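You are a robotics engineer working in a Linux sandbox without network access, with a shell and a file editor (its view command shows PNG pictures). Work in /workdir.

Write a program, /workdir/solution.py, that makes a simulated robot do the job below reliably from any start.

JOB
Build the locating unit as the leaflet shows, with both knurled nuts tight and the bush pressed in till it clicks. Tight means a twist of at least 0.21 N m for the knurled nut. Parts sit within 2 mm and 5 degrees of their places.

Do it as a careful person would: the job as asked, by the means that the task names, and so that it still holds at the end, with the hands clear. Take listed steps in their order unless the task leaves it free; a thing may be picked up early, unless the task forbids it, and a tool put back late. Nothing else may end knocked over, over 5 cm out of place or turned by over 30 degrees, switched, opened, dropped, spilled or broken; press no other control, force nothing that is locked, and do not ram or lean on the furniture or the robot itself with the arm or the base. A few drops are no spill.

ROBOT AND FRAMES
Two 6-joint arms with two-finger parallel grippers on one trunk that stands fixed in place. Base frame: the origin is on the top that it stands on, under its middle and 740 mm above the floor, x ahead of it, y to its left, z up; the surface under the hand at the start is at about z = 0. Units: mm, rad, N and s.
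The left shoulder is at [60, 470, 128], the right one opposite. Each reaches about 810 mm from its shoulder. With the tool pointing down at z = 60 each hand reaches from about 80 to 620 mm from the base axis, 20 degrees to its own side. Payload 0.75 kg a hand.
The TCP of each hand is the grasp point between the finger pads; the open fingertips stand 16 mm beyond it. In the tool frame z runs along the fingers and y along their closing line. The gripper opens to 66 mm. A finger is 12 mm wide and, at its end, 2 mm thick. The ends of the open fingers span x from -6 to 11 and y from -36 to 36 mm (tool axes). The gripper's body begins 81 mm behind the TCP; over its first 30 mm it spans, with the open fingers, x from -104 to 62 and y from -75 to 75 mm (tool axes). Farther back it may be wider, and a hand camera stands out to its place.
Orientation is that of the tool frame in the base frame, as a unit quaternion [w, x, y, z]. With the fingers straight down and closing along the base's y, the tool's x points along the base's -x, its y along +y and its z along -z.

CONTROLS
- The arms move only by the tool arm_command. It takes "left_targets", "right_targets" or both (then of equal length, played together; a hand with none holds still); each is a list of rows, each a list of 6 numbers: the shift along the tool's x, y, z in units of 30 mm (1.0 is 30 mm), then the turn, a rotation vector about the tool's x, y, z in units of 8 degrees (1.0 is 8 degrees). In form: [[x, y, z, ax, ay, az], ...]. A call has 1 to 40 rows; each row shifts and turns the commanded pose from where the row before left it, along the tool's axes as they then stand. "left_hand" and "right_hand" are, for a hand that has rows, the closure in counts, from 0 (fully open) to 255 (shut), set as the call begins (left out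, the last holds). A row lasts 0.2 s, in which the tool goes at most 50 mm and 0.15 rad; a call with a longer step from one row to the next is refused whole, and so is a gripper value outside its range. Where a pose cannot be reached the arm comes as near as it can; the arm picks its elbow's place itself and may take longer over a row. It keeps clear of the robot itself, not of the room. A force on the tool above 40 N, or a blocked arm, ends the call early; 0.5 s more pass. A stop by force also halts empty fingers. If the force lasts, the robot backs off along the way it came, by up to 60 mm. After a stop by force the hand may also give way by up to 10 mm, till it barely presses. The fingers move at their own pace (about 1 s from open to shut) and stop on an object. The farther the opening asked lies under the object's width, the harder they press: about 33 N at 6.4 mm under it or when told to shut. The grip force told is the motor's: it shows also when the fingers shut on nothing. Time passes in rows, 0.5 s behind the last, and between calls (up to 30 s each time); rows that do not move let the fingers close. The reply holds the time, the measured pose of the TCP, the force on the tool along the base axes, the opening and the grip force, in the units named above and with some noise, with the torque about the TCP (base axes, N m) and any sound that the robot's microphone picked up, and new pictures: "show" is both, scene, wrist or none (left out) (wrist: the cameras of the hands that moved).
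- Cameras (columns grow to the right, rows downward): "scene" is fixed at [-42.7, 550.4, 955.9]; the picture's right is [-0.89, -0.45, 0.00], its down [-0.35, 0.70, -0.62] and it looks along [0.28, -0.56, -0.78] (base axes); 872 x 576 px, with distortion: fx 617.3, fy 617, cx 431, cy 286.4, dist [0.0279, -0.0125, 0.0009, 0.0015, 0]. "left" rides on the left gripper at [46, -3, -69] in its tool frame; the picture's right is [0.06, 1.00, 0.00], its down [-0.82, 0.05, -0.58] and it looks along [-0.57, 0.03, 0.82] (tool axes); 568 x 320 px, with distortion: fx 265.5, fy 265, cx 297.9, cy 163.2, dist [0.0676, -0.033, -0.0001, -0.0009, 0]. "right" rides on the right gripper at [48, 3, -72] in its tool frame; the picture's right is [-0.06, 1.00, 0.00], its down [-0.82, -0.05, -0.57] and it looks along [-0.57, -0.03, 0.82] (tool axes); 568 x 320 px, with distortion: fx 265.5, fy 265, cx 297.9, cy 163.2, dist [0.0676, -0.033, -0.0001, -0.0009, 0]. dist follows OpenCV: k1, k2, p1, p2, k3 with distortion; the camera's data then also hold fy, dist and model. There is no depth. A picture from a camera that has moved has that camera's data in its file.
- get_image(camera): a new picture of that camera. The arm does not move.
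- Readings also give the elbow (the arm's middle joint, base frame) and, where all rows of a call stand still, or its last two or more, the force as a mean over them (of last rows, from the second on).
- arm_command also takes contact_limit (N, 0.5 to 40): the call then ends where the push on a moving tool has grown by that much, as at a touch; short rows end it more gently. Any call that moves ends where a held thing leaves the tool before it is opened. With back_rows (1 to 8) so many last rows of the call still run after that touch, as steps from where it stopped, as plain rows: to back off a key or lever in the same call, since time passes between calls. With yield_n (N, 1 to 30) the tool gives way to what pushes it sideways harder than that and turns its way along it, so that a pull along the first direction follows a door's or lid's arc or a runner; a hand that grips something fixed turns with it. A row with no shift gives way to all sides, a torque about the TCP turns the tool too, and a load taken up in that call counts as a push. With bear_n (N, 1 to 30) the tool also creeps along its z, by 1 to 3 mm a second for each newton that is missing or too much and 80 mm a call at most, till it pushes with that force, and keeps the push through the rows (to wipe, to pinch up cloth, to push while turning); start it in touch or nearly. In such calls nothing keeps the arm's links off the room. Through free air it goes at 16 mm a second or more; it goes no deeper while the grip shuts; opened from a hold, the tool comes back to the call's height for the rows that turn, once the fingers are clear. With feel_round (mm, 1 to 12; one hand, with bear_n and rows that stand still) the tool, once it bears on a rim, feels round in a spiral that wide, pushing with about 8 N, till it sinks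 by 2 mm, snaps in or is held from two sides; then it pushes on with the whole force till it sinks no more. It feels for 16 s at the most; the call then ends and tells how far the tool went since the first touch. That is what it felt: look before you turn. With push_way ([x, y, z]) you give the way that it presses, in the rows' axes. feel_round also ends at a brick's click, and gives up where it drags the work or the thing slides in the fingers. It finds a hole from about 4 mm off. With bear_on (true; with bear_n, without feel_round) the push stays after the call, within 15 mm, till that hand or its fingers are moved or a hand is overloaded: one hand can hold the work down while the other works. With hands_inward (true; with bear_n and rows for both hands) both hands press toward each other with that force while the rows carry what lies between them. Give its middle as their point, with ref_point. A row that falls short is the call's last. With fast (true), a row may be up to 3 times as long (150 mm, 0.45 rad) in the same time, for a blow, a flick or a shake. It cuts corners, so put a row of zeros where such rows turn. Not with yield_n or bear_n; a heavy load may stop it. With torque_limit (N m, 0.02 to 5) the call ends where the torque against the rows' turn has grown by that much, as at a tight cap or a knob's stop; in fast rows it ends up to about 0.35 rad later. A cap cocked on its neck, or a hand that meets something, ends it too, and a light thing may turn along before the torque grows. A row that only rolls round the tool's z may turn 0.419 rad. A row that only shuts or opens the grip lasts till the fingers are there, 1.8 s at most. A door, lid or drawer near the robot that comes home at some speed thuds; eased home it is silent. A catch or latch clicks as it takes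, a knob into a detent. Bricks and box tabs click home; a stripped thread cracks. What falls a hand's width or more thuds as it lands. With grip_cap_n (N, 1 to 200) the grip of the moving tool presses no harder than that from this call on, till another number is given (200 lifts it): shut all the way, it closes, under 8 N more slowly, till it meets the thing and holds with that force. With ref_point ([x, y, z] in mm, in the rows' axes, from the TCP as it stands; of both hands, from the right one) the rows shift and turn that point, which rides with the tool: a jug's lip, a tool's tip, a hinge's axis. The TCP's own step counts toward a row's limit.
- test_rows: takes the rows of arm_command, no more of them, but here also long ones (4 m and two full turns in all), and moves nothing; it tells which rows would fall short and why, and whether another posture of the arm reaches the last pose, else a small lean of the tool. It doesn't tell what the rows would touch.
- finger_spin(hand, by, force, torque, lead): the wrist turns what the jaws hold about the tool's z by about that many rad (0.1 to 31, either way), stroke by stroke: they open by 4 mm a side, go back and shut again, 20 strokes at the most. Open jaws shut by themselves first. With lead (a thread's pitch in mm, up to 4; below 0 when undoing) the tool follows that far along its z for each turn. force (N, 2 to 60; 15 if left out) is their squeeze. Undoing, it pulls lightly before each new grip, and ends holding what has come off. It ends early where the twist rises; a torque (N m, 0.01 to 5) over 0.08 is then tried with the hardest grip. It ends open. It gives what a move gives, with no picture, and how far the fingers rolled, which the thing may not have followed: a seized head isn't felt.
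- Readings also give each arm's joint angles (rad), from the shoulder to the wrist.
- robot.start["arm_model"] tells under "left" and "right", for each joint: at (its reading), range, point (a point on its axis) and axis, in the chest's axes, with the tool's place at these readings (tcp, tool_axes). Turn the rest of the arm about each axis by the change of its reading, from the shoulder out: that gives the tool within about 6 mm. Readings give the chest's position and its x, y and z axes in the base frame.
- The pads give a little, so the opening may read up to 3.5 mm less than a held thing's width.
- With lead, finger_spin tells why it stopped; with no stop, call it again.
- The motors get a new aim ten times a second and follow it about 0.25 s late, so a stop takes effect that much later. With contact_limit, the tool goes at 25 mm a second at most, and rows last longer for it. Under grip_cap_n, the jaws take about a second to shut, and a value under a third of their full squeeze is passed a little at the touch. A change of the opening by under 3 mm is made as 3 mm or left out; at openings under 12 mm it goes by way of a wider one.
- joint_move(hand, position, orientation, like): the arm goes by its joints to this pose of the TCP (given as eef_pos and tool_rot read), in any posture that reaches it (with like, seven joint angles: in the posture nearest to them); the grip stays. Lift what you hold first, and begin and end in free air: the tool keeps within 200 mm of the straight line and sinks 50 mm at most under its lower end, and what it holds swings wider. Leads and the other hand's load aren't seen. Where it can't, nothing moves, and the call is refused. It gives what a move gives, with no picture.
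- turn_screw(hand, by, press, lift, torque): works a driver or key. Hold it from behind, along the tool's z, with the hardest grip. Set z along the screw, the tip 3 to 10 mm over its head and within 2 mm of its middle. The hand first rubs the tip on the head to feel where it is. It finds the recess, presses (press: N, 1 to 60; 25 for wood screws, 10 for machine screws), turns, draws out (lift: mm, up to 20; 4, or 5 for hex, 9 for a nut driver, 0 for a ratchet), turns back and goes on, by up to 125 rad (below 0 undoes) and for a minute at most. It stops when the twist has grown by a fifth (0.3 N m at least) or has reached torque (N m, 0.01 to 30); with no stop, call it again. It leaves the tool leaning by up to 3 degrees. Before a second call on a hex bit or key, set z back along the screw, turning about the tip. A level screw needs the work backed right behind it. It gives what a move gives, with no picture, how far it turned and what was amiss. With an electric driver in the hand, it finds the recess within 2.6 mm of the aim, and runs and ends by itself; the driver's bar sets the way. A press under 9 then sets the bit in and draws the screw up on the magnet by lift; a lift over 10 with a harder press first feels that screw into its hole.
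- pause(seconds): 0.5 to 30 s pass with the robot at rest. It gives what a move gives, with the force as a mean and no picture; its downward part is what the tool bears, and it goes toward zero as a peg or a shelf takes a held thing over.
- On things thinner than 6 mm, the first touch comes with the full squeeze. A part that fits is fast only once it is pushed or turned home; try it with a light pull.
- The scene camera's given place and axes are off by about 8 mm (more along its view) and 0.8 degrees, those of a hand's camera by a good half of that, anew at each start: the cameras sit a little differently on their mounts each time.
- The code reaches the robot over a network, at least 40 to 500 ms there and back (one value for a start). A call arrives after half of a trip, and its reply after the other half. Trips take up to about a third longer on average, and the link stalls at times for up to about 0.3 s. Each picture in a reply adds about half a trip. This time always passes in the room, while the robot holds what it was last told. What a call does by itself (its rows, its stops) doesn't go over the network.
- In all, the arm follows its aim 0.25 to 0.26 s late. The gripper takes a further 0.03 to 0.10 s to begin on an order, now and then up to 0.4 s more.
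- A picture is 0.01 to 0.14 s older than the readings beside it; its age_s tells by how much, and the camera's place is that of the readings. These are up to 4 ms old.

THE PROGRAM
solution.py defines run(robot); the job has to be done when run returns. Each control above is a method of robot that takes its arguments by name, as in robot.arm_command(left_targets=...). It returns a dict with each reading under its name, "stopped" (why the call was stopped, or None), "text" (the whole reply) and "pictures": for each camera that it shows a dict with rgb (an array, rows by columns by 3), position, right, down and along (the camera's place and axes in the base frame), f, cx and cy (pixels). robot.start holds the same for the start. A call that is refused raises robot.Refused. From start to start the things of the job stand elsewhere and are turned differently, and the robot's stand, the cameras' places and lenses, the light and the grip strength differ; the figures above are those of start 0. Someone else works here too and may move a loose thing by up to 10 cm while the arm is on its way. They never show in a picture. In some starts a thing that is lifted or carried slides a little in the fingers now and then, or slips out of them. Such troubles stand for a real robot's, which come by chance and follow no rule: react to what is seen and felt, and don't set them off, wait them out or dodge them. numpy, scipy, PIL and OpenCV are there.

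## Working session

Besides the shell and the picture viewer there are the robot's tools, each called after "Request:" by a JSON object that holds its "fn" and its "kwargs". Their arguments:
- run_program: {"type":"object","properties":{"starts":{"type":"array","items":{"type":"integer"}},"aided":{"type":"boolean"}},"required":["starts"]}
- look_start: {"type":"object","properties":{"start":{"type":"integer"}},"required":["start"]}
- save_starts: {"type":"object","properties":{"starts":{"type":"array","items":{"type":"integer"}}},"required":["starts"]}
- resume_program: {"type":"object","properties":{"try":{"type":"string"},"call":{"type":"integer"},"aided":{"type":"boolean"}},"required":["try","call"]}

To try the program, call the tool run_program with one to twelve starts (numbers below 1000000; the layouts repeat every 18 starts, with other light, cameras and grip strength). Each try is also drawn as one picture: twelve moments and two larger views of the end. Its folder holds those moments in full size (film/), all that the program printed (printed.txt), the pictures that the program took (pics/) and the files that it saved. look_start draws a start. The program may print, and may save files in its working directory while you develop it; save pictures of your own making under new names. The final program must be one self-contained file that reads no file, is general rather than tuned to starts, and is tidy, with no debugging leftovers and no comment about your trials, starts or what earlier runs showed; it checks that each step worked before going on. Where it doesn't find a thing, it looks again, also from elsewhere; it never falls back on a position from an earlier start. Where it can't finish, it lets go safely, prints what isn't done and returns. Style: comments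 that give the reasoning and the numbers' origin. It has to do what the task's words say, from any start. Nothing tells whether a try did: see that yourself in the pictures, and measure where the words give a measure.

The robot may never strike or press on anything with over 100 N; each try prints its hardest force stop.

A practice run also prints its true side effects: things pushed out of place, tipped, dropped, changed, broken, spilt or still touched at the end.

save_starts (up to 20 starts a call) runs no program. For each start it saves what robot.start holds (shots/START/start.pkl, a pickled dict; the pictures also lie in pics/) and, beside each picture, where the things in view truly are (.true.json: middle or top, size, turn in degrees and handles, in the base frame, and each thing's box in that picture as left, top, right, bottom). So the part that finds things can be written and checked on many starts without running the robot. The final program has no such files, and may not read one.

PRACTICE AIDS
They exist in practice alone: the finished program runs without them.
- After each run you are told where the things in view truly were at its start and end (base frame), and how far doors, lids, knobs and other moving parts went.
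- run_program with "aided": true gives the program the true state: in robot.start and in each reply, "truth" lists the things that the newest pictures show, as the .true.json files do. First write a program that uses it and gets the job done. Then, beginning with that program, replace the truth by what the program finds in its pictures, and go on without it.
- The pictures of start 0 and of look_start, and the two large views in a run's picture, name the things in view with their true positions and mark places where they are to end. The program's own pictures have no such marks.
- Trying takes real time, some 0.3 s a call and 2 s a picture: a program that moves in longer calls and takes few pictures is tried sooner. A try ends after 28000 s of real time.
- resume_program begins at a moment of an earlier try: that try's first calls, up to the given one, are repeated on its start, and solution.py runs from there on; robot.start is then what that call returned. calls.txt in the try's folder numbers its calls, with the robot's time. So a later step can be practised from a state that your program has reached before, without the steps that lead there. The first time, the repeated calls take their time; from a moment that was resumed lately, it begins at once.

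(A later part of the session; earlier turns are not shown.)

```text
[309 942s]     press 21 [-1.22  1.9   1.07] [-1.4, -3.0, 24.6] 
[310 943s]    !! arm_command None heard: snap
[310 943s]     press 24 [-1.53  1.6   0.37] [2.4, 7.4, 30.5] snap
[312 948s]    TRUTH bush ([240.0, 50.0, 72.0], 142.0, 0, [63.0, 80.0]) seat [244.1  46.7  62.6]
[312 948s] == checkpoint ring
[312 948s] ring: left arm, lean 15, cost 4.6 
[323 984s]     over the seat, off by [ 1.33 -0.09  0.5 ] mm [-0.08  0.01  0.31] deg
[324 987s]     over the seat, off by [ 0.2  -0.24 -1.51] mm [-0.32  0.25 -0.35] deg
[325 989s]     lowered to 78.5, lag 0.89, off [-0.33  0.55] [-0.5, 0.0, 6.7]
[326 990s]     end: part at [-0.31  0.69 -0.05  0.   -0.01 -0.  ]
[328 994s]     seated at [ 0.7  -1.72  0.79] [-1.1  0.7 -0. ]
[328 994s]    TRUTH ring ([241.0, 51.0, 86.0], 109.0, 0, [80.0, 92.0]) seat [244.   46.7  79.6]
[328 994s] == checkpoint pin
[328 994s] pin: right arm, lean -5, cost 1.8 
[330 1007s] pin: it is not where it was
[331 1010s]     found pin [313. -62.  -0.] q 0.90 c 1.00 seen 1.00 d 358
[331 1010s] pin: right arm, lean 0, cost 1.1 
[341 1038s]     over the seat, off by [ 0.19  0.77 -0.71] mm [ 0.21 -0.07  0.15] deg
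[342 1041s]     over the seat, off by [-1.43 -0.75  1.12] mm [ 0.    0.07 -0.13] deg
[343 1044s]     over the seat, off by [ 0.63  1.38 -0.02] mm [ 0.17  0.01 -0.03] deg
[344 1048s]     over the seat, off by [ 0.1  -0.68 -0.55] mm [-0.15 -0.18  0.11] deg
[345 1050s]     lowered to 87.0, lag 3.45, off [-0.61  0.02] [10.2, 27.9, 6.8]
[346 1051s]     lowered to 77.0, lag 2.06, off [-0.67  0.21] [9.2, 29.0, 4.3]
[347 1053s]     lowered to 67.0, lag 11.02, off [-0.46  0.19] [8.0, 24.1, 8.6]
[348 1056s]     wiggled, lag 0.91
[349 1057s]     lowered to 63.5, lag 2.60, off [ 0.03 -0.28] [9.4, 27.5, 3.3]
[350 1058s]     end: part at [-0.05 -0.58  1.59  0.    0.01  0.  ]
[352 1063s]     seated at [-0.31  0.36  1.95] [-0.3  0.4  0. ]
[352 1063s]    TRUTH pin ([240.0, 50.0, 102.0], 154.0, 0, [65.0, 139.0]) seat [244.2  46.9  64.5]
[352 1063s] == checkpoint end
[353 1070s] ALL DONE
[353 1070s] cpu 52 s

start 5: the program ran to its end; ended at 971 s after 261 calls; force stops 0; side effects: none; picture: runs/014_start5/film.png
truly, at the start (base frame, mm): riser block middle [422.0, 148.0, 15.0], turned -103.0 degrees; blue shim middle [427.0, 370.0, 23.0], turned -113.0 degrees; red shim middle [289.0, 429.0, 22.0], turned -113.0 degrees; pin retainer middle [191.0, 259.0, 7.0], turned -164.0 degrees; dowel middle [327.0, -129.0, 38.0], turned 95.0 degrees; thick washer middle [342.0, -314.0, 36.0], turned 95.0 degrees; dowel middle [332.0, -189.0, 38.0], turned 95.0 degrees; thick washer middle [267.0, -320.0, 36.0], turned 95.0 degrees; rest ring middle [149.0, 171.0, 6.0], turned 74.0 degrees; bullet nose pin middle [205.0, -178.0, 37.0], turned 104.0 degrees; knurled nut middle [252.0, -125.0, 32.0], turned 95.0 degrees; knurled nut middle [257.0, -190.0, 32.0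], turned 95.0 degrees; pin bush middle [262.0, -255.0, 31.0], turned 95.0 degrees; parts board middle [294.0, -217.0, 19.0], turned -85.0 degrees; leaflet middle [573.0, 28.0, 133.0], turned -90.0 degrees; green shim middle [358.0, 399.0, 22.0], turned -113.0 degrees
truly, at the end (base frame, mm): riser block middle [290.0, 100.0, 39.0], turned -90.0 degrees; blue shim middle [427.0, 370.0, 23.0], turned -113.0 degrees; red shim middle [289.0, 429.0, 22.0], turned -113.0 degrees; pin retainer middle [191.0, 259.0, 7.0], turned -164.0 degrees; dowel middle [290.0, 74.0, 37.0], turned -53.0 degrees; thick washer middle [342.0, -314.0, 36.0], turned 95.0 degrees; dowel middle [290.0, 126.0, 37.0], turned -54.0 degrees; thick washer middle [267.0, -320.0, 36.0], turned 95.0 degrees; rest ring middle [149.0, 171.0, 6.0], turned 74.0 degrees; bullet nose pin middle [205.0, -178.0, 37.0], turned 104.0 degrees; knurled nut middle [252.0, -125.0, 32.0], turned 95.0 degrees; knurled nut middle [257.0, -190.0, 32.0], turned 95.0 degrees; pin bush middle [262.0, -255.0, 31.0], turned 95.0 degrees; parts board middle [294.0, -217.0, 19.0], turned -85.0 degrees; folding rule middle [640.0, -350.0, 17.0], turned -84.0 degrees; green shim middle [358.0, 399.0, 22.0], turned -113.0 degrees
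[290.0, 126.0, 37.0], -54.0, 0, [4.0, 69.0]) seat [283.9 124.5   3.8]
[70 250s] == checkpoint dowel
[70 250s] dowel: right arm, lean -10, cost 1.2 
[80 280s]     over the seat, off by [ 0.06 -0.27 -1.71] mm [-0.02 -0.12  0.02] deg
[81 282s]     lowered to 19.0, lag -0.22, off [-0.83 -0.59] [1.8, 2.6, 3.8]
[82 284s]     lowered to 9.0, lag -1.70, off [-0.74 -0.44] [2.9, 4.8, 3.1]
[83 285s]     lowered to 2.5, lag 0.86, off [-1.27 -0.36] [6.1, 11.6, 10.4]
[84 286s]     end: part at [-1.01 -0.11 -0.92  0.01  0.01 -0.  ]
[86 290s]     seated at [-0.14  0.17  2.7 ] [ 0.2  0.7 -0. ]
[86 290s]    TRUTH dowel ([290.0, 74.0, 37.0], -52.0, 0, [4.0, 69.0]) seat [284.4  72.6   3.7]
[86 290s] == checkpoint riser
[86 290s] riser: left arm, lean 0, cost 0.2 
[97 323s]     over the seat, off by [-0.33 -0.42  1.91] mm [-0.11  0.1  -0.  ] deg
[98 324s]     lowered to 85.0, lag 0.71, off [0.24 0.23] [0.4, -1.7, 3.2]
[99 326s]     lowered to 75.0, lag 0.40, off [0.4  0.19] [0.5, -1.9, 2.5]
[100 328s]     lowered to 65.0, lag 0.47, off [1.05 0.55] [1.4, -0.7, 2.0]
[101 329s]     lowered to 55.0, lag 0.74, off [1.   0.61] [1.5, -2.5, 1.9]
[102 331s]     lowered to 45.0, lag -1.41, off [0.07 0.76] [2.1, -3.7, 1.4]
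[103 332s]     lowered to 35.0, lag 0.55, off [0.75 0.77] [0.7, -1.7, 2.3]
[104 334s]     lowered to 22.5, lag 2.49, off [1.01 0.8 ] [2.0, -1.5, 5.3]
[105 335s]     end: part at [ 0.21  0.32 -1.02  0.01  0.   -0.  ]
[107 339s]     not seen on its seat
[107 339s] riser: the riser is not on its seat
[125 406s] riser: the riser was not found
[142 477s] riser: the riser was not found
[159 547s] riser: the riser was not found
[176 618s] riser: the riser was not found
[193 688s] riser: the riser was not found
[210 759s] riser: the riser was not found
[227 830s] riser: the riser was not found
[244 900s] riser: the riser was not found
[261 971s] riser: the riser was not found
[261 971s] Traceback (most recent call last):
  File "/workdir/dev/harness.py", line 102, in run
    try: cfg.main(sys.modules[__name__],Proxy(robot))
         ~~~~~~~~^^^^^^^^^^^^^^^^^^^^^^^^^^^^^^^^^^^^
  File "/workdir/dev/cfg.py", line 17, in main
    if not step.done: job.do(step)
                      ~~~~~~^^^^^^
  File "/workdir/dev/cfg.py", line 7, in _do
    H.checkpoint(step.kind); do(s,step)
                             ~~^^^^^^^^
  File "/workdir/dev/S.py", line 1624, in do
    raise Trouble(f'the {step.kind} could not be fitted')
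S.Trouble: the riser could not be fitted

[261 971s] cpu 48 s

start 6: the program ran to its end; ended at 967 s after 280 calls; force stops 0; side effects: none; picture: runs/014_start6/film.png
truly, at the start (base frame, mm): riser block middle [414.0, 297.0, 15.0], turned 159.0 degrees; blue shim middle [528.0, 429.0, 23.0], turned -92.0 degrees; red shim middle [378.0, 435.0, 22.0], turned -92.0 degrees; pin retainer middle [188.0, -77.0, 7.0], turned 116.0 degrees; dowel middle [394.0, -111.0, 38.0], turned 93.0 degrees; thick washer middle [402.0, -295.0, 36.0], turned 93.0 degrees; dowel middle [397.0, -171.0, 38.0], turned 93.0 degrees; thick washer middle [328.0, -299.0, 36.0], turned 93.0 degrees; rest ring middle [171.0, -212.0, 6.0], turned -179.0 degrees; bullet nose pin middle [470.0, -102.0, 37.0], turned -72.0 degrees; knurled nut middle [318.0, -104.0, 32.0], turned 93.0 degrees; knurled nut middle [322.0, -169.0, 32.0], turned 93.0 degrees; pin bush middle [325.0, -234.0, 31.0], turned 93.0 degrees; parts board middle [358.0, -197.0, 19.0], turned -87.0 degrees; leaflet middle [632.0, 3.0, 133.0], turned -86.0 degrees; green shim middle [453.0, 432.0, 22.0], turned -92.0 degrees
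truly, at the end (base frame, mm): riser block middle [340.0, 50.0, 39.0], turned 90.0 degrees; blue shim middle [340.0, 50.0, 57.0], turned 90.0 degrees; red shim middle [378.0, 435.0, 22.0], turned -92.0 degrees; pin retainer middle [188.0, -77.0, 7.0], turned 116.0 degrees; dowel middle [340.0, 76.0, 37.0], turned -43.0 degrees; thick washer middle [402.0, -295.0, 36.0], turned 93.0 degrees; dowel middle [340.0, 24.0, 37.0], turned -38.0 degrees; thick washer middle [328.0, -299.0, 36.0], turned 93.0 degrees; rest ring middle [171.0, -212.0, 6.0], turned -179.0 degrees; bullet nose pin middle [470.0, -102.0, 37.0], turned -72.0 degrees; knurled nut middle [318.0, -104.0, 32.0], turned 93.0 degrees; knurled nut middle [321.0, -169.0, 32.0], turned 93.0 degrees; pin bush middle [325.0, -234.0, 31.0], turned 93.0 degrees; parts board middle [358.0, -197.0, 19.0], turned -87.0 degrees; folding rule middle [690.0, -400.0, 17.0], turned -84.0 degrees; green shim middle [453.0, 432.0, 22.0], turned -92.0 degrees
ed to 65.0, lag 2.91, off [-0.72  0.41] [1.0, -2.7, 1.8]
[105 347s]     lowered to 55.0, lag 2.32, off [-0.47  0.5 ] [2.4, -2.8, 2.1]
[106 348s]     lowered to 45.0, lag 1.44, off [-0.56  0.53] [0.8, -0.3, 1.2]
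[107 350s]     lowered to 35.0, lag 2.23, off [-0.57  0.64] [0.8, -2.9, 2.9]
[108 352s]     lowered to 22.5, lag 1.94, off [-0.47  0.58] [0.3, 0.4, 1.5]
[109 353s]     end: part at [-0.04 -0.23 -0.75  0.01  0.   -0.  ]
[111 357s]     seated at [-0.36  0.48 -1.6 ] [ 0.4 -0.  -0.1]
[111 357s]    TRUTH riser ([340.0, 50.0, 39.0], 90.0, 0, [24.0, 54.0]) seat [337.3  51.4  23.9]
[111 357s] == checkpoint blue shim
[111 357s] blue shim: left arm, lean 0, cost 0.2 
[121 392s]     over the seat, off by [1.69 1.12 4.21] mm [-0.04 -0.3   0.03] deg
[122 395s]     over the seat, off by [ 0.44  0.21 -1.49] mm [ 0.04 -0.07  0.03] deg
[123 397s]     lowered to 85.0, lag 2.10, off [-0.05  0.43] [1.5, -3.5, 4.7]
[124 398s]     lowered to 75.0, lag 2.09, off [-0.16  0.84] [0.6, -3.1, 4.7]
[125 400s]     lowered to 65.0, lag 1.89, off [-0.57  0.66] [2.5, -2.5, 4.4]
[126 401s]     lowered to 58.5, lag 2.58, off [-0.18  0.57] [0.6, -2.2, 4.9]
[127 402s]     end: part at [ 0.09  0.33  6.61  0.   -0.    0.  ]
[129 406s]     seated at [ 0.75 -0.19  0.16] [1.4 0.7 0.1]
[129 406s]    TRUTH blue shim ([340.0, 50.0, 57.0], 90.0, 0, [54.0, 59.0]) seat [337.5  51.3  53.8]
[129 406s] == checkpoint red shim
[145 470s] red shim: the red shim was not found
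[160 526s] red shim: the red shim was not found
[175 580s] red shim: the red shim was not found
[190 636s] red shim: the red shim was not found
[205 691s] red shim: the red shim was not found
[220 746s] red shim: the red shim was not found
[235 801s] red shim: the red shim was not found
[250 856s] red shim: the red shim was not found
[265 912s] red shim: the red shim was not found
[280 967s] red shim: the red shim was not found
[280 967s] Traceback (most recent call last):
  File "/workdir/dev/harness.py", line 102, in run
    try: cfg.main(sys.modules[__name__],Proxy(robot))
         ~~~~~~~~^^^^^^^^^^^^^^^^^^^^^^^^^^^^^^^^^^^^
  File "/workdir/dev/cfg.py", line 17, in main
    if not step.done: job.do(step)
                      ~~~~~~^^^^^^
  File "/workdir/dev/cfg.py", line 7, in _do
    H.checkpoint(step.kind); do(s,step)
                             ~~^^^^^^^^
  File "/workdir/dev/S.py", line 1624, in do
    raise Trouble(f'the {step.kind} could not be fitted')
S.Trouble: the red shim could not be fitted

[280 967s] cpu 48 s

start 7: the program ran to its end; ended at 1938 s after 492 calls; force stops 2, the hardest at 44 N; side effects: none; picture: runs/014_start7/film.png
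truly, at the start (base frame, mm): riser block middle [225.0, 150.0, 15.0], turned 11.0 degrees; blue shim middle [347.0, 271.0, 23.0], turned -97.0 degrees; red shim middle [198.0, 289.0, 22.0], turned -97.0 degrees; pin retainer middle [448.0, 136.0, 7.0], turned -116.0 degrees; dowel middle [491.0, -212.0, 38.0], turned 89.0 degrees; thick washer middle [487.0, -397.0, 36.0], turned 89.0 degrees; dowel middle [490.0, -272.0, 38.0], turned 89.0 degrees; thick washer middle [412.0, -395.0, 36.0], turned 89.0 degrees; rest ring middle [120.0, 10.0, 6.0], turned 57.0 degrees; bullet nose pin middle [405.0, -117.0, 37.0], turned 10.0 degrees; knurled nut middle [416.0, -200.0, 32.0], turned 89.0 degrees; knurled nut middle [415.0, -265.0, 32.0], turned 89.0 degrees; pin bush middle [413.0, -330.0, 31.0], turned 89.0 degrees; green shim middle [272.0, 280.0, 22.0], turned -97.0 degrees; shim rest middle [272.0, 280.0, 10.0], turned -97.0 degrees; parts board middle [449.0, -296.0, 19.0], turned -91.0 degrees
truly, at the end (base frame, mm): riser block middle [340.0, -50.0, 39.0], turned 91.0 degrees; blue shim middle [340.0, -50.0, 57.0], turned 91.0 degrees; rest ring middle [120.0, 10.0, 6.0], turned 57.0 degrees; bullet nose pin middle [405.0, -117.0, 37.0], turned 10.0 degrees; pin bush middle [413.0, -330.0, 31.0], turned 89.0 degrees; parts board middle [449.0, -296.0, 19.0], turned -91.0 degrees; folding rule middle [690.0, -500.0, 17.0], turned -84.0 degrees; leaflet middle [653.0, -33.0, 133.0], turned -92.0 degrees; green shim middle [272.0, 280.0, 22.0], turned -97.0 degrees; shim rest middle [272.0, 280.0, 10.0], turned -97.0 degrees
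 at 44 N
[468 1816s]    !! arm_command None stops so far: 2, the hardest at 44 N
[469 1823s]    !! arm_command None stops so far: 2, the hardest at 44 N
[470 1826s]    !! arm_command None stops so far: 2, the hardest at 44 N
[471 1832s]    !! arm_command None stops so far: 2, the hardest at 44 N
[472 1836s]    !! arm_command None stops so far: 2, the hardest at 44 N
[473 1840s]    !! arm_command None stops so far: 2, the hardest at 44 N
[474 1846s]    !! arm_command None stops so far: 2, the hardest at 44 N
[475 1851s]    !! arm_command None stops so far: 2, the hardest at 44 N
[475 1851s] nut: the nut was not found
[476 1855s]    !! arm_command None stops so far: 2, the hardest at 44 N
[477 1858s]    !! arm_command None stops so far: 2, the hardest at 44 N
[478 1865s]    !! arm_command None stops so far: 2, the hardest at 44 N
[479 1871s]    !! arm_command None stops so far: 2, the hardest at 44 N
[480 1878s]    !! arm_command None stops so far: 2, the hardest at 44 N
[481 1884s]    !! arm_command None stops so far: 2, the hardest at 44 N
[482 1888s]    !! arm_command None stops so far: 2, the hardest at 44 N
[483 1893s]    !! arm_command None stops so far: 2, the hardest at 44 N
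[484 1896s]    !! arm_command None stops so far: 2, the hardest at 44 N
[485 1903s]    !! arm_command None stops so far: 2, the hardest at 44 N
[486 1910s]    !! arm_command None stops so far: 2, the hardest at 44 N
[487 1913s]    !! arm_command None stops so far: 2, the hardest at 44 N
[488 1918s]    !! arm_command None stops so far: 2, the hardest at 44 N
[489 1923s]    !! arm_command None stops so far: 2, the hardest at 44 N
[490 1927s]    !! arm_command None stops so far: 2, the hardest at 44 N
[491 1933s]    !! arm_command None stops so far: 2, the hardest at 44 N
[492 1938s]    !! arm_command None stops so far: 2, the hardest at 44 N
[492 1938s] nut: the nut was not found
[492 1938s] Traceback (most recent call last):
  File "/workdir/dev/harness.py", line 102, in run
    try: cfg.main(sys.modules[__name__],Proxy(robot))
         ~~~~~~~~^^^^^^^^^^^^^^^^^^^^^^^^^^^^^^^^^^^^
  File "/workdir/dev/cfg.py", line 17, in main
    if not step.done: job.do(step)
                      ~~~~~~^^^^^^
  File "/workdir/dev/cfg.py", line 7, in _do
    H.checkpoint(step.kind); do(s,step)
                             ~~^^^^^^^^
  File "/workdir/dev/S.py", line 1624, in do
    raise Trouble(f'the {step.kind} could not be fitted')
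S.Trouble: the nut could not be fitted

[492 1938s] cpu 125 s

start 8: the program ran to its end; ended at 1741 s after 506 calls; force stops 8, the hardest at 42 N; side effects: lu nut1 is still touched; lu nut1 does not stay where it was left; picture: runs/014_start8/film.png
truly, at the start (base frame, mm): riser block middle [182.0, -8.0, 15.0], turned -15.0 degrees; blue shim middle [332.0, 285.0, 23.0], turned -113.0 degrees; red shim middle [194.0, 343.0, 22.0], turned -113.0 degrees; pin retainer middle [222.0, 119.0, 7.0], turned -165.0 degrees; dowel middle [416.0, -290.0, 38.0], turned 82.0 degrees; thick washer middle [391.0, -474.0, 36.0], turned 82.0 degrees; dowel middle [408.0, -350.0, 38.0], turned 82.0 degrees; thick washer middle [317.0, -464.0, 36.0], turned 82.0 degrees; rest ring middle [220.0, -120.0, 6.0], turned -2.0 degrees; bullet nose pin middle [496.0, -288.0, 37.0], turned -62.0 degrees; knurled nut middle [343.0, -270.0, 32.0], turned 82.0 degrees; knurled nut middle [334.0, -335.0, 32.0], turned 82.0 degrees; pin bush middle [325.0, -399.0, 31.0], turned 82.0 degrees; parts board middle [365.0, -369.0, 19.0], turned -98.0 degrees; green shim middle [263.0, 314.0, 22.0], turned -113.0 degrees; shim rest middle [263.0, 314.0, 10.0], turned -113.0 degrees
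truly, at the end (base frame, mm): riser block middle [340.0, -50.0, 39.0], turned 90.0 degrees; blue shim middle [340.0, -50.0, 57.0], turned 90.0 degrees; red shim middle [340.0, -50.0, 61.0], turned 90.0 degrees; pin retainer middle [340.0, -50.0, 69.0], turned -90.0 degrees; thick washer middle [340.0, -2.0, 78.0], turned 134.0 degrees; rest ring middle [220.0, -120.0, 6.0], turned -2.0 degrees; bullet nose pin middle [496.0, -288.0, 37.0], turned -62.0 degrees; knurled nut middle [340.0, -2.0, 97.0], turned -60.0 degrees; knurled nut middle [345.0, 0.0, 142.0], turned 115.0 degrees; pin bush middle [325.0, -399.0, 31.0], turned 82.0 degrees; leaflet middle [560.0, 45.0, 133.0], turned -100.0 degrees; green shim middle [263.0, 314.0, 22.0], turned -113.0 degrees; shim rest middle [263.0, 314.0, 10.0], turned -113.0 degrees; parts board middle [365.0, -369.0, 19.0], turned -98.0 degrees
   !! arm_command None stops so far: 7, the hardest at 42 N
[497 1720s]     SLID [ 1.25 -0.07  4.45 -0.01 -0.03 -0.  ] rims 0.13 -> 0.74
[497 1720s]     over the seat, off by [-0.12 -0.32 13.59] mm [-0.55 -0.64  0.22] deg
[498 1723s]    !! arm_command None stops so far: 7, the hardest at 42 N
[498 1723s]     lowered to 86.5, lag 20.56, off [-1.15 -0.72] [4.6, 6.3, 35.5]
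[499 1726s]    !! arm_command None stops so far: 7, the hardest at 42 N
[499 1726s]     wiggled, lag 10.88
[500 1729s]    !! arm_command None stops so far: 7, the hardest at 42 N
[500 1729s]     wiggled, lag 10.72
[501 1730s]    !! arm_command None stops so far: 7, the hardest at 42 N
[501 1730s]     held part unseen q 0.16 0.67 c 0.96 seen 0.55
[501 1730s]     end: part at [-7.1  -1.1  18.24 -0.01  0.04 -0.01]
[502 1732s]    !! arm_command None stops so far: 7, the hardest at 42 N
[503 1735s]    !! arm_command None stops so far: 7, the hardest at 42 N
[503 1735s]     SLID [ 1.05 -0.04 10.47  0.02 -0.04 -0.  ] rims 0.29 -> 0.74
[503 1735s]     over the seat, off by [-5.4  -0.83 13.33] mm [ 0.75 -0.88 -0.13] deg
[504 1738s]    !! arm_command stopped in row 5 (right hand): the force on the tool passed its limit at 40 N (the readings are from after the stop); the commanded pose is now the measured one stops so far: 8, the hardest at 42 N / stopped in row 5 (right hand): the force on the tool passed its limit at 40 N (the readings are from after the stop); the commanded pose is now the measured one
[504 1738s] nut: the right arm was stopped: stopped in row 5 (right hand): the force on the tool passed its limit at 40 N (the readings are from after the stop); the commanded pose is now the measured one
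[505 1740s]    !! arm_command None stops so far: 8, the hardest at 42 N
[506 1741s]    !! joint_move None stops so far: 8, the hardest at 42 N
[506 1741s] nut: there is no room to set the nut down
[506 1741s] Traceback (most recent call last):
  File "/workdir/dev/harness.py", line 102, in run
    try: cfg.main(sys.modules[__name__],Proxy(robot))
         ~~~~~~~~^^^^^^^^^^^^^^^^^^^^^^^^^^^^^^^^^^^^
  File "/workdir/dev/cfg.py", line 17, in main
    if not step.done: job.do(step)
                      ~~~~~~^^^^^^
  File "/workdir/dev/cfg.py", line 7, in _do
    H.checkpoint(step.kind); do(s,step)
                             ~~^^^^^^^^
  File "/workdir/dev/S.py", line 1624, in do
    raise Trouble(f'the {step.kind} could not be fitted')
S.Trouble: the nut could not be fitted

[506 1741s] cpu 101 s

start 9: the program ran to its end; ended at 1166 s after 259 calls; force stops 0; side effects: none; picture: runs/014_start9/film.png
truly, at the start (base frame, mm): riser block middle [51.0, 216.0, 15.0], turned 48.0 degrees; blue shim middle [371.0, 452.0, 23.0], turned -113.0 degrees; red shim middle [234.0, 511.0, 22.0], turned -113.0 degrees; pin retainer middle [234.0, 309.0, 7.0], turned 128.0 degrees; dowel middle [263.0, -80.0, 38.0], turned 94.0 degrees; thick washer middle [275.0, -264.0, 36.0], turned 94.0 degrees; dowel middle [267.0, -140.0, 38.0], turned 94.0 degrees; thick washer middle [200.0, -269.0, 36.0], turned 94.0 degrees; rest ring middle [362.0, -294.0, 6.0], turned -65.0 degrees; bullet nose pin middle [9.0, -85.0, 37.0], turned -129.0 degrees; knurled nut middle [188.0, -75.0, 32.0], turned 94.0 degrees; knurled nut middle [192.0, -140.0, 32.0], turned 94.0 degrees; pin bush middle [196.0, -204.0, 31.0], turned 94.0 degrees; leaflet middle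 [485.0, 57.0, 133.0], turned -86.0 degrees; parts board middle [229.0, -167.0, 19.0], turned -86.0 degrees; green shim middle [302.0, 481.0, 22.0], turned -113.0 degrees
truly, at the end (base frame, mm): riser block middle [51.0, 216.0, 15.0], turned 48.0 degrees; blue shim middle [371.0, 452.0, 23.0], turned -113.0 degrees; red shim middle [234.0, 511.0, 22.0], turned -113.0 degrees; pin retainer middle [234.0, 309.0, 7.0], turned 128.0 degrees; dowel middle [190.0, 126.0, 37.0], turned 117.0 degrees; thick washer middle [275.0, -264.0, 36.0], turned 94.0 degrees; dowel middle [190.0, 74.0, 37.0], turned -44.0 degrees; thick washer middle [200.0, -269.0, 36.0], turned 94.0 degrees; rest ring middle [362.0, -294.0, 6.0], turned -65.0 degrees; bullet nose pin middle [9.0, -85.0, 37.0], turned -129.0 degrees; knurled nut middle [188.0, -75.0, 32.0], turned 94.0 degrees; knurled nut middle [192.0, -140.0, 32.0], turned 94.0 degrees; pin bush middle [196.0, -204.0, 31.0], turned 94.0 degrees; folding rule middle [540.0, -350.0, 17.0], turned -84.0 degrees; parts board middle [229.0, -167.0, 19.0], turned -86.0 degrees; green shim middle [302.0, 481.0, 22.0], turned -113.0 degrees
 -74.3]
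[34 151s] right [-0.3  0.3 -0.4  0.   0.9 -3.5] [ 45.    3.6 -69.5]
[34 151s] == checkpoint dowel
[34 151s] dowel: left arm, lean -10, cost 2.1 
[45 186s]     over the seat, off by [-0.13  0.02 -0.2 ] mm [ 0.12 -0.14 -0.11] deg
[46 188s]     lowered to 19.0, lag -0.04, off [-0.21 -0.27] [0.4, -1.1, 5.0]
[47 190s]     lowered to 9.0, lag 0.18, off [-0.1  -0.19] [-0.8, -0.8, 5.4]
[48 191s]     lowered to 2.5, lag 1.10, off [-0.45 -0.23] [-0.2, -1.6, 9.2]
[49 192s]     end: part at [-0.31 -0.34 -0.43  0.    0.01  0.  ]
[51 196s]     seated at [-0.31  0.98  0.46] [1.1 0.1 0. ]
[51 196s]    TRUTH dowel ([190.0, 126.0, 37.0], 117.0, 0, [4.0, 69.0]) seat [191.4 124.3   3.6]
[51 196s] == checkpoint dowel
[51 196s] dowel: right arm, lean -10, cost 2.3 
[61 231s]     held part unseen q 0.49 0.52 c 0.97 seen 0.45
[62 234s]     over the seat, off by [ 0.48  0.66 -0.48] mm [ 0.26  0.01 -0.11] deg
[63 237s]     over the seat, off by [ 0.47  0.25 -0.88] mm [-0.14  0.18  0.05] deg
[64 239s]     lowered to 19.0, lag -0.42, off [-0.02  0.04] [0.7, 3.0, 4.2]
[65 241s]     lowered to 9.0, lag -0.04, off [ 0.18 -0.31] [0.7, 2.9, 4.2]
[66 242s]     lowered to 5.0, lag -0.15, off [-0.11 -0.16] [1.3, 2.4, 5.0]
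[67 243s]     end: part at [-0.26 -0.27  0.66  0.    0.    0.  ]
[69 247s]     seated at [-0.86  0.55 -0.18] [ 0.3  0.5 -0. ]
[69 247s]    TRUTH dowel ([190.0, 74.0, 37.0], -44.0, 0, [4.0, 69.0]) seat [191.1  72.6   3.6]
[69 247s] == checkpoint riser
[88 342s] riser: the riser was not found
[107 434s] riser: the riser was not found
[126 526s] riser: the riser was not found
[145 617s] riser: the riser was not found
[164 708s] riser: the riser was not found
[183 800s] riser: the riser was not found
[202 891s] riser: the riser was not found
[221 983s] riser: the riser was not found
[240 1074s] riser: the riser was not found
[259 1166s] riser: the riser was not found
[259 1166s] Traceback (most recent call last):
  File "/workdir/dev/harness.py", line 102, in run
    try: cfg.main(sys.modules[__name__],Proxy(robot))
         ~~~~~~~~^^^^^^^^^^^^^^^^^^^^^^^^^^^^^^^^^^^^
  File "/workdir/dev/cfg.py", line 17, in main
    if not step.done: job.do(step)
                      ~~~~~~^^^^^^
  File "/workdir/dev/cfg.py", line 7, in _do
    H.checkpoint(step.kind); do(s,step)
                             ~~^^^^^^^^
  File "/workdir/dev/S.py", line 1624, in do
    raise Trouble(f'the {step.kind} could not be fitted')
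S.Trouble: the riser could not be fitted

[259 1166s] cpu 47 s

start 10: the program ran to its end; ended at 329 s after 98 calls; force stops 0; side effects: none; picture: runs/014_start10/film.png
truly, at the start (base frame, mm): riser block middle [130.0, 194.0, 15.0], turned 124.0 degrees; blue shim middle [417.0, 475.0, 23.0], turned -64.0 degrees; red shim middle [282.0, 408.0, 22.0], turned -64.0 degrees; pin retainer middle [282.0, 242.0, 7.0], turned -34.0 degrees; dowel middle [247.0, -136.0, 38.0], turned 81.0 degrees; thick washer middle [216.0, -318.0, 36.0], turned 81.0 degrees; dowel middle [237.0, -195.0, 38.0], turned 81.0 degrees; thick washer middle [142.0, -306.0, 36.0], turned 81.0 degrees; rest ring middle [-3.0, 117.0, 6.0], turned 91.0 degrees; bullet nose pin middle [413.0, -307.0, 37.0], turned -23.0 degrees; knurled nut middle [175.0, -114.0, 32.0], turned 81.0 degrees; knurled nut middle [164.0, -178.0, 32.0], turned 81.0 degrees; pin bush middle [153.0, -242.0, 31.0], turned 81.0 degrees; parts board middle [193.0, -213.0, 19.0], turned -99.0 degrees; leaflet middle [553.0, -46.0, 133.0], turned -93.0 degrees; folding rule middle [590.0, -400.0, 17.0], turned -84.0 degrees
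truly, at the end (base frame, mm): riser block middle [130.0, 194.0, 15.0], turned 124.0 degrees; blue shim middle [417.0, 475.0, 23.0], turned -64.0 degrees; red shim middle [282.0, 408.0, 22.0], turned -64.0 degrees; pin retainer middle [282.0, 242.0, 7.0], turned -34.0 degrees; dowel middle [240.0, 76.0, 37.0], turned 94.0 degrees; thick washer middle [216.0, -318.0, 36.0], turned 81.0 degrees; dowel middle [237.0, -195.0, 38.0], turned 81.0 degrees; thick washer middle [142.0, -306.0, 36.0], turned 81.0 degrees; rest ring middle [-3.0, 117.0, 6.0], turned 91.0 degrees; bullet nose pin middle [413.0, -307.0, 37.0], turned -23.0 degrees; knurled nut middle [175.0, -114.0, 32.0], turned 81.0 degrees; knurled nut middle [164.0, -178.0, 32.0], turned 81.0 degrees; pin bush middle [153.0, -242.0, 31.0], turned 81.0 degrees; parts board middle [193.0, -213.0, 19.0], turned -99.0 degrees; leaflet middle [553.0, -46.0, 133.0], turned -93.0 degrees; green shim middle [350.0, 441.0, 22.0], turned -64.0 degrees
     wiggled, lag 2.00
[57 245s]     lowered to 2.5, lag 2.30, off [-0.04  0.42] [10.8, 30.0, 1.8]
[58 246s]     end: part at [ 0.08  0.19  0.53  0.   -0.    0.  ]
[60 250s]     seated at [-0.18  0.34  0.  ] [0.4 0.5 0. ]
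[60 250s]    TRUTH dowel ([240.0, 76.0, 37.0], 94.0, 0, [4.0, 69.0]) seat [238.3  69.3   4. ]
[60 250s] == checkpoint dowel
[60 250s] dowel: right arm, lean 0, cost 0.9 
[62 259s] dowel: it is not where it was
[65 265s]     found dowel [ 233. -202.    5.] q 0.75 c 1.00 seen 0.69 d 261
[65 265s] dowel: right arm, lean 0, cost 0.9 
[66 267s] dowel: it is not where it was
[69 273s]     found dowel [ 233. -202.    5.] q 0.78 c 1.00 seen 0.71 d 260
[69 273s] dowel: right arm, lean 0, cost 0.9 
[70 275s] dowel: it is not where it was
[73 280s]     found dowel [ 233. -202.    5.] q 0.78 c 1.00 seen 0.71 d 260
[73 280s] dowel: right arm, lean 0, cost 0.9 
[74 282s] dowel: it is not where it was
[77 288s]     found dowel [ 233. -202.    5.] q 0.72 c 1.00 seen 0.69 d 260
[77 288s] dowel: right arm, lean 0, cost 0.9 
[78 290s] dowel: it is not where it was
[81 296s]     found dowel [ 233. -202.    5.] q 0.77 c 1.00 seen 0.70 d 260
[81 296s] dowel: right arm, lean 0, cost 0.9 
[82 298s] dowel: it is not where it was
[85 304s]     found dowel [ 233. -202.    5.] q 0.80 c 1.00 seen 0.71 d 259
[85 304s] dowel: right arm, lean 0, cost 0.9 
[86 306s] dowel: it is not where it was
[89 311s]     found dowel [ 233. -202.    5.] q 0.73 c 1.00 seen 0.71 d 259
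[89 311s] dowel: right arm, lean 0, cost 0.9 
[90 314s] dowel: it is not where it was
[93 319s]     found dowel [ 233. -202.    5.] q 0.70 c 1.00 seen 0.71 d 259
[93 319s] dowel: right arm, lean 0, cost 0.9 
[94 321s] dowel: it is not where it was
[97 327s]     found dowel [ 233. -202.    5.] q 0.73 c 1.00 seen 0.71 d 259
[97 327s] dowel: right arm, lean 0, cost 0.9 
[98 329s] dowel: it is not where it was
[98 329s] Traceback (most recent call last):
  File "/workdir/dev/harness.py", line 102, in run
    try: cfg.main(sys.modules[__name__],Proxy(robot))
         ~~~~~~~~^^^^^^^^^^^^^^^^^^^^^^^^^^^^^^^^^^^^
  File "/workdir/dev/cfg.py", line 17, in main
    if not step.done: job.do(step)
                      ~~~~~~^^^^^^
  File "/workdir/dev/cfg.py", line 7, in _do
    H.checkpoint(step.kind); do(s,step)
                             ~~^^^^^^^^
  File "/workdir/dev/S.py", line 1624, in do
    raise Trouble(f'the {step.kind} could not be fitted')
S.Trouble: the dowel could not be fitted

[98 329s] cpu 30 s

start 11: the program ran to its end; ended at 526 s after 175 calls; force stops 0; side effects: none; picture: runs/014_start11/film.png
truly, at the start (base frame, mm): riser block middle [265.0, 217.0, 15.0], turned -26.0 degrees; blue shim middle [354.0, 455.0, 23.0], turned -76.0 degrees; red shim middle [208.0, 419.0, 22.0], turned -76.0 degrees; pin retainer middle [139.0, 59.0, 7.0], turned 136.0 degrees; dowel middle [392.0, -183.0, 38.0], turned 87.0 degrees; thick washer middle [381.0, -367.0, 36.0], turned 87.0 degrees; dowel middle [388.0, -243.0, 38.0], turned 87.0 degrees; thick washer middle [306.0, -363.0, 36.0], turned 87.0 degrees; rest ring middle [418.0, 105.0, 6.0], turned -122.0 degrees; bullet nose pin middle [162.0, -271.0, 37.0], turned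 -118.0 degrees; knurled nut middle [318.0, -168.0, 32.0], turned 87.0 degrees; knurled nut middle [314.0, -233.0, 32.0], turned 87.0 degrees; pin bush middle [310.0, -298.0, 31.0], turned 87.0 degrees; parts board middle [347.0, -265.0, 19.0], turned -93.0 degrees; leaflet middle [591.0, 37.0, 133.0], turned -88.0 degrees; folding rule middle [640.0, -400.0, 17.0], turned -84.0 degrees
truly, at the end (base frame, mm): riser block middle [290.0, 50.0, 39.0], turned -90.0 degrees; blue shim middle [291.0, 50.0, 57.0], turned -90.0 degrees; red shim middle [208.0, 419.0, 22.0], turned -76.0 degrees; pin retainer middle [139.0, 59.0, 7.0], turned 136.0 degrees; dowel middle [290.0, 24.0, 37.0], turned -31.0 degrees; thick washer middle [381.0, -367.0, 36.0], turned 87.0 degrees; dowel middle [290.0, 76.0, 37.0], turned -32.0 degrees; thick washer middle [306.0, -363.0, 36.0], turned 87.0 degrees; rest ring middle [418.0, 105.0, 6.0], turned -122.0 degrees; bullet nose pin middle [162.0, -271.0, 37.0], turned -118.0 degrees; knurled nut middle [318.0, -168.0, 32.0], turned 87.0 degrees; knurled nut middle [314.0, -233.0, 32.0], turned 87.0 degrees; pin bush middle [310.0, -298.0, 31.0], turned 87.0 degrees; green shim middle [281.0, 437.0, 22.0], turned -76.0 degrees; shim rest middle [281.0, 437.0, 10.0], turned -76.0 degrees; calculator middle [620.0, 520.0, 10.0], turned -78.0 degrees
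347s] blue shim: left arm, lean 0, cost 0.2 
[110 379s]     over the seat, off by [-0.34  0.86  1.19] mm [ 0.24 -0.19  0.21] deg
[111 383s]     over the seat, off by [-0.43  0.72 -0.76] mm [ 0.14  0.26 -0.09] deg
[112 385s]     lowered to 85.0, lag 0.68, off [-0.84  0.53] [2.0, -3.3, 4.3]
[113 387s]     lowered to 75.0, lag -0.56, off [-0.84  0.55] [1.8, -2.7, 5.3]
[114 389s]     lowered to 65.0, lag 0.21, off [-0.55  0.45] [0.5, -1.9, 4.2]
[115 390s]     lowered to 54.0, lag 2.18, off [-0.12  0.76] [0.0, -2.3, 8.0]
[116 392s]     end: part at [-0.07  0.51  0.98  0.    0.   -0.  ]
[118 397s]     seated at [ 0.33 -0.68 -0.09] [ 0.2  0.6 -0.1]
[118 397s]    TRUTH blue shim ([291.0, 50.0, 57.0], -90.0, 0, [54.0, 59.0]) seat [290.6  46.2  54. ]
[118 397s] == checkpoint red shim
[118 397s] red shim: left arm, lean -5, cost 0.8 
[121 409s] red shim: the left arm was stopped: out of reach
[124 414s] red shim: left arm, lean -5, cost 0.7 
[127 422s] red shim: the left arm was stopped: out of reach
[130 427s] red shim: left arm, lean -5, cost 0.7 
[133 435s] red shim: the left arm was stopped: out of reach
[136 440s] red shim: left arm, lean -5, cost 0.7 
[139 448s] red shim: the left arm was stopped: out of reach
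[142 454s] red shim: left arm, lean -5, cost 0.7 
[145 461s] red shim: the left arm was stopped: out of reach
[148 467s] red shim: left arm, lean -5, cost 0.7 
[151 474s] red shim: the left arm was stopped: out of reach
[154 480s] red shim: left arm, lean -5, cost 0.7 
[157 487s] red shim: the left arm was stopped: out of reach
[160 493s] red shim: left arm, lean -5, cost 0.7 
[163 500s] red shim: the left arm was stopped: out of reach
[166 505s] red shim: left arm, lean -5, cost 0.7 
[169 513s] red shim: the left arm was stopped: out of reach
[172 518s] red shim: left arm, lean -5, cost 0.7 
[175 526s] red shim: the left arm was stopped: out of reach
[175 526s] Traceback (most recent call last):
  File "/workdir/dev/harness.py", line 102, in run
    try: cfg.main(sys.modules[__name__],Proxy(robot))
         ~~~~~~~~^^^^^^^^^^^^^^^^^^^^^^^^^^^^^^^^^^^^
  File "/workdir/dev/cfg.py", line 17, in main
    if not step.done: job.do(step)
                      ~~~~~~^^^^^^
  File "/workdir/dev/cfg.py", line 7, in _do
    H.checkpoint(step.kind); do(s,step)
                             ~~^^^^^^^^
  File "/workdir/dev/S.py", line 1624, in do
    raise Trouble(f'the {step.kind} could not be fitted')
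S.Trouble: the red shim could not be fitted

[175 526s] cpu 28 s

start 12: the program ran to its end; ended at 1121 s after 346 calls; force stops 2, the hardest at 40 N; side effects: lu nut0 is still touched; picture: runs/014_start12/film.png
truly, at the start (base frame, mm): riser block middle [151.0, 67.0, 15.0], turned 171.0 degrees; blue shim middle [460.0, 380.0, 23.0], turned -105.0 degrees; red shim middle [316.0, 420.0, 22.0], turned -105.0 degrees; pin retainer middle [105.0, 252.0, 7.0], turned 36.0 degrees; dowel middle [309.0, -153.0, 38.0], turned 110.0 degrees; thick washer middle [372.0, -327.0, 36.0], turned 110.0 degrees; dowel middle [330.0, -209.0, 38.0], turned 110.0 degrees; thick washer middle [301.0, -352.0, 36.0], turned 110.0 degrees; rest ring middle [431.0, -23.0, 6.0], turned -112.0 degrees; bullet nose pin middle [507.0, -243.0, 37.0], turned 125.0 degrees; knurled nut middle [235.0, -169.0, 32.0], turned 110.0 degrees; knurled nut middle [257.0, -230.0, 32.0], turned 110.0 degrees; pin bush middle [279.0, -291.0, 31.0], turned 110.0 degrees; parts board middle [300.0, -246.0, 19.0], turned -70.0 degrees; leaflet middle [602.0, 79.0, 133.0], turned -96.0 degrees; green shim middle [388.0, 400.0, 22.0], turned -105.0 degrees
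truly, at the end (base frame, mm): riser block middle [340.0, 50.0, 39.0], turned 90.0 degrees; blue shim middle [340.0, 50.0, 57.0], turned 90.0 degrees; red shim middle [340.0, 50.0, 61.0], turned 90.0 degrees; pin retainer middle [340.0, 51.0, 69.0], turned -90.0 degrees; dowel middle [340.0, 24.0, 37.0], turned -33.0 degrees; thick washer middle [340.0, 98.0, 78.0], turned -4.0 degrees; thick washer middle [340.0, 2.0, 78.0], turned 149.0 degrees; rest ring middle [431.0, -23.0, 6.0], turned -112.0 degrees; bullet nose pin middle [507.0, -243.0, 37.0], turned 125.0 degrees; knurled nut middle [335.0, 108.0, 173.0], turned 67.0 degrees; knurled nut middle [340.0, 98.0, 97.0], turned -15.0 degrees; pin bush middle [279.0, -291.0, 31.0], turned 110.0 degrees; leaflet middle [602.0, 79.0, 133.0], turned -96.0 degrees; green shim middle [388.0, 400.0, 22.0], turned -105.0 degrees; shim rest middle [388.0, 400.0, 10.0], turned -105.0 degrees; parts board middle [300.0, -246.0, 19.0], turned -70.0 degrees
.21] deg
[339 1105s]    !! arm_command None stops so far: 1, the hardest at 40 N
[339 1105s]     held part unseen q 0.24 0.59 c 1.00 seen 0.67
[339 1105s]     over the seat, off by [-1.2   0.13 -0.35] mm [ 0.04 -0.04 -0.11] deg
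[340 1108s]    !! arm_command None stops so far: 1, the hardest at 40 N
[340 1108s]     held part unseen q 0.25 0.47 c 0.99 seen 0.70
[340 1108s]     over the seat, off by [2.03 1.4  0.06] mm [-1.17 -0.25 -0.85] deg
[341 1112s]    !! arm_command None stops so far: 1, the hardest at 40 N
[341 1112s]     held part unseen q 0.27 0.54 c 0.99 seen 0.70
[341 1112s]     over the seat, off by [3.12 1.45 0.4 ] mm [-0.45 -0.22 -0.68] deg
[342 1114s]    !! arm_command None stops so far: 1, the hardest at 40 N
[342 1114s]     lowered to 86.5, lag 8.69, off [2.53 1.18] [-14.9, 14.3, 32.9]
[343 1114s]    !! arm_command stopped in row 2 (left hand): the force on the tool passed its limit at 40 N (the readings are from after the stop); the commanded pose is now the measured one stops so far: 2, the hardest at 40 N / stopped in row 2 (left hand): the force on the tool passed its limit at 40 N (the readings are from after the stop); the commanded pose is now the measured one
[343 1114s] nut: the left arm was stopped: stopped in row 2 (left hand): the force on the tool passed its limit at 40 N (the readings are from after the stop); the commanded pose is now the measured one
[344 1117s]    !! arm_command None stops so far: 2, the hardest at 40 N
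[345 1118s]    !! joint_move None stops so far: 2, the hardest at 40 N
[345 1118s] nut: there is no room to set the nut down
[346 1120s]    !! arm_command None stops so far: 2, the hardest at 40 N
[346 1120s] nut: there is no room to set the nut down
[346 1120s] nut: there is no room to set the nut down
[346 1120s] nut: there is no room to set the nut down
[346 1120s] nut: there is no room to set the nut down
[346 1120s] Traceback (most recent call last):
  File "/workdir/dev/harness.py", line 102, in run
    try: cfg.main(sys.modules[__name__],Proxy(robot))
         ~~~~~~~~^^^^^^^^^^^^^^^^^^^^^^^^^^^^^^^^^^^^
  File "/workdir/dev/cfg.py", line 17, in main
    if not step.done: job.do(step)
                      ~~~~~~^^^^^^
  File "/workdir/dev/cfg.py", line 7, in _do
    H.checkpoint(step.kind); do(s,step)
                             ~~^^^^^^^^
  File "/workdir/dev/S.py", line 1624, in do
    raise Trouble(f'the {step.kind} could not be fitted')
S.Trouble: the nut could not be fitted

[346 1120s] cpu 71 s

start 13: the program ran to its end; ended at 941 s after 337 calls; force stops 0; side effects: none; picture: runs/014_start13/film.png
truly, at the start (base frame, mm): riser block middle [254.0, -111.0, 15.0], turned -71.0 degrees; blue shim middle [313.0, 308.0, 23.0], turned -84.0 degrees; red shim middle [164.0, 292.0, 22.0], turned -84.0 degrees; pin retainer middle [418.0, 113.0, 7.0], turned 113.0 degrees; dowel middle [425.0, -243.0, 38.0], turned 90.0 degrees; thick washer middle [426.0, -428.0, 36.0], turned 90.0 degrees; dowel middle [425.0, -303.0, 38.0], turned 90.0 degrees; thick washer middle [351.0, -428.0, 36.0], turned 90.0 degrees; rest ring middle [548.0, -342.0, 6.0], turned 135.0 degrees; bullet nose pin middle [171.0, -232.0, 37.0],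 turned -140.0 degrees; knurled nut middle [350.0, -233.0, 32.0], turned 90.0 degrees; knurled nut middle [350.0, -298.0, 32.0], turned 90.0 degrees; pin bush middle [351.0, -363.0, 31.0], turned 90.0 degrees; parts board middle [385.0, -328.0, 19.0], turned -90.0 degrees; green shim middle [239.0, 300.0, 22.0], turned -84.0 degrees; shim rest middle [239.0, 300.0, 10.0], turned -84.0 degrees
truly, at the end (base frame, mm): riser block middle [340.0, -50.0, 39.0], turned -90.0 degrees; blue shim middle [340.0, -50.0, 57.0], turned 90.0 degrees; red shim middle [340.0, -50.0, 60.0], turned 90.0 degrees; pin retainer middle [340.0, -50.0, 69.0], turned -90.0 degrees; dowel middle [340.0, -24.0, 37.0], turned 137.0 degrees; thick washer middle [340.0, -2.0, 78.0], turned 144.0 degrees; dowel middle [340.0, -76.0, 37.0], turned -17.0 degrees; thick washer middle [339.0, -98.0, 78.0], turned 125.0 degrees; rest ring middle [340.0, -50.0, 86.0], turned 177.0 degrees; bullet nose pin middle [340.0, -50.0, 102.0], turned -148.0 degrees; knurled nut middle [340.0, -2.0, 90.0], turned -45.0 degrees; knurled nut middle [340.0, -98.0, 90.0], turned -31.0 degrees; green shim middle [239.0, 300.0, 22.0], turned -84.0 degrees; parts board middle [385.0, -328.0, 19.0], turned -90.0 degrees; shim rest middle [239.0, 300.0, 10.0], turned -84.0 degrees
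f by [ 0.36  0.02 -0.37] mm [-0.07  0.25 -0.29] deg
[285 826s]     lowered to 71.0, lag -0.18, off [0.36 0.02] [2.8, 4.7, 4.6]
[286 827s]     lowered to 65.5, lag 1.31, off [ 0.4  -0.03] [1.1, 3.6, 5.7]
[287 828s]     end: part at [ 0.4  -0.09  3.85 -0.    0.   -0.  ]
[289 833s]     seated at [-0.09 -0.09  2.53] [ 0.4 -0.5  0. ]
[292 840s]     press 0 [-0.33  0.24  1.81] [4.1, 4.7, 10.9] 
[293 841s]     press 3 [-0.33  0.24  1.71] [5.2, 7.6, 17.5] 
[294 842s]     press 6 [-0.33  0.25  1.69] [4.1, 6.0, 19.5] 
[295 844s]     press 9 [-0.33  0.16  1.68] [-5.4, -9.4, 13.9] 
[296 845s]     press 12 [-0.33  0.16  1.58] [-1.4, -3.3, 20.4] 
[297 846s]     press 15 [-0.33  0.16  1.58] [1.6, 1.6, 26.9] 
[298 847s]     press 18 [-0.43  0.16  1.57] [1.5, 0.6, 29.6] 
[299 848s]     press 21 [-0.43  0.17  1.45] [0.1, 0.2, 32.5] 
[300 850s]    !! arm_command None heard: snap
[300 850s]     press 24 [-0.24 -0.22  0.45] [-1.2, -2.3, 34.5] snap
[302 854s]    TRUTH bush ([340.0, -50.0, 72.0], 164.0, 0, [63.0, 80.0]) seat [342.9 -54.1  62.6]
[302 854s] == checkpoint ring
[302 854s] ring: right arm, lean 0, cost 0.0 
[312 880s]     over the seat, off by [ 0.63 -0.47  0.04] mm [-0.15  0.11 -0.11] deg
[313 883s]     over the seat, off by [-0.03  0.99  0.18] mm [ 0.23 -0.19 -0.1 ] deg
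[314 886s]     over the seat, off by [ 0.28 -0.18  0.3 ] mm [ 0.17  0.06 -0.11] deg
[315 888s]     lowered to 78.5, lag 2.04, off [ 0.27 -1.09] [7.7, 9.4, 14.6]
[316 889s]     end: part at [ 0.34 -1.26  0.68 -0.   -0.01 -0.  ]
[318 894s]     seated at [-0.92 -0.53  1.19] [ 1.2 -1.4  0. ]
[318 894s]    TRUTH ring ([341.0, -51.0, 86.0], 177.0, 0, [80.0, 92.0]) seat [342.8 -54.1  79.7]
[318 894s] == checkpoint pin
[318 894s] pin: right arm, lean 0, cost 0.3 
[328 920s]     over the seat, off by [ 0.72  0.   -0.56] mm [-0.01  0.14 -0.44] deg
[329 923s]     over the seat, off by [ 0.31  0.02 -0.66] mm [ 0.01 -0.12  0.09] deg
[330 925s]     lowered to 87.0, lag 0.80, off [-0.13  0.97] [1.6, 2.1, 3.9]
[331 926s]     lowered to 77.0, lag 0.80, off [-0.15  0.84] [4.4, 4.4, 5.9]
[332 928s]     lowered to 67.0, lag 1.77, off [0.09 0.3 ] [2.7, 4.1, 5.1]
[333 929s]     lowered to 63.5, lag 2.08, off [0.24 0.73] [2.9, 3.1, 9.0]
[334 930s]     end: part at [0.35 0.28 0.91 0.   0.   0.  ]
[336 934s]     seated at [ 0.43 -0.13  2.  ] [-0.5 -0.4  0. ]
[336 934s]    TRUTH pin ([340.0, -50.0, 102.0], -148.0, 0, [65.0, 139.0]) seat [342.7 -54.1  64.7]
[336 934s] == checkpoint end
[337 941s] ALL DONE
[337 941s] cpu 49 s
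```

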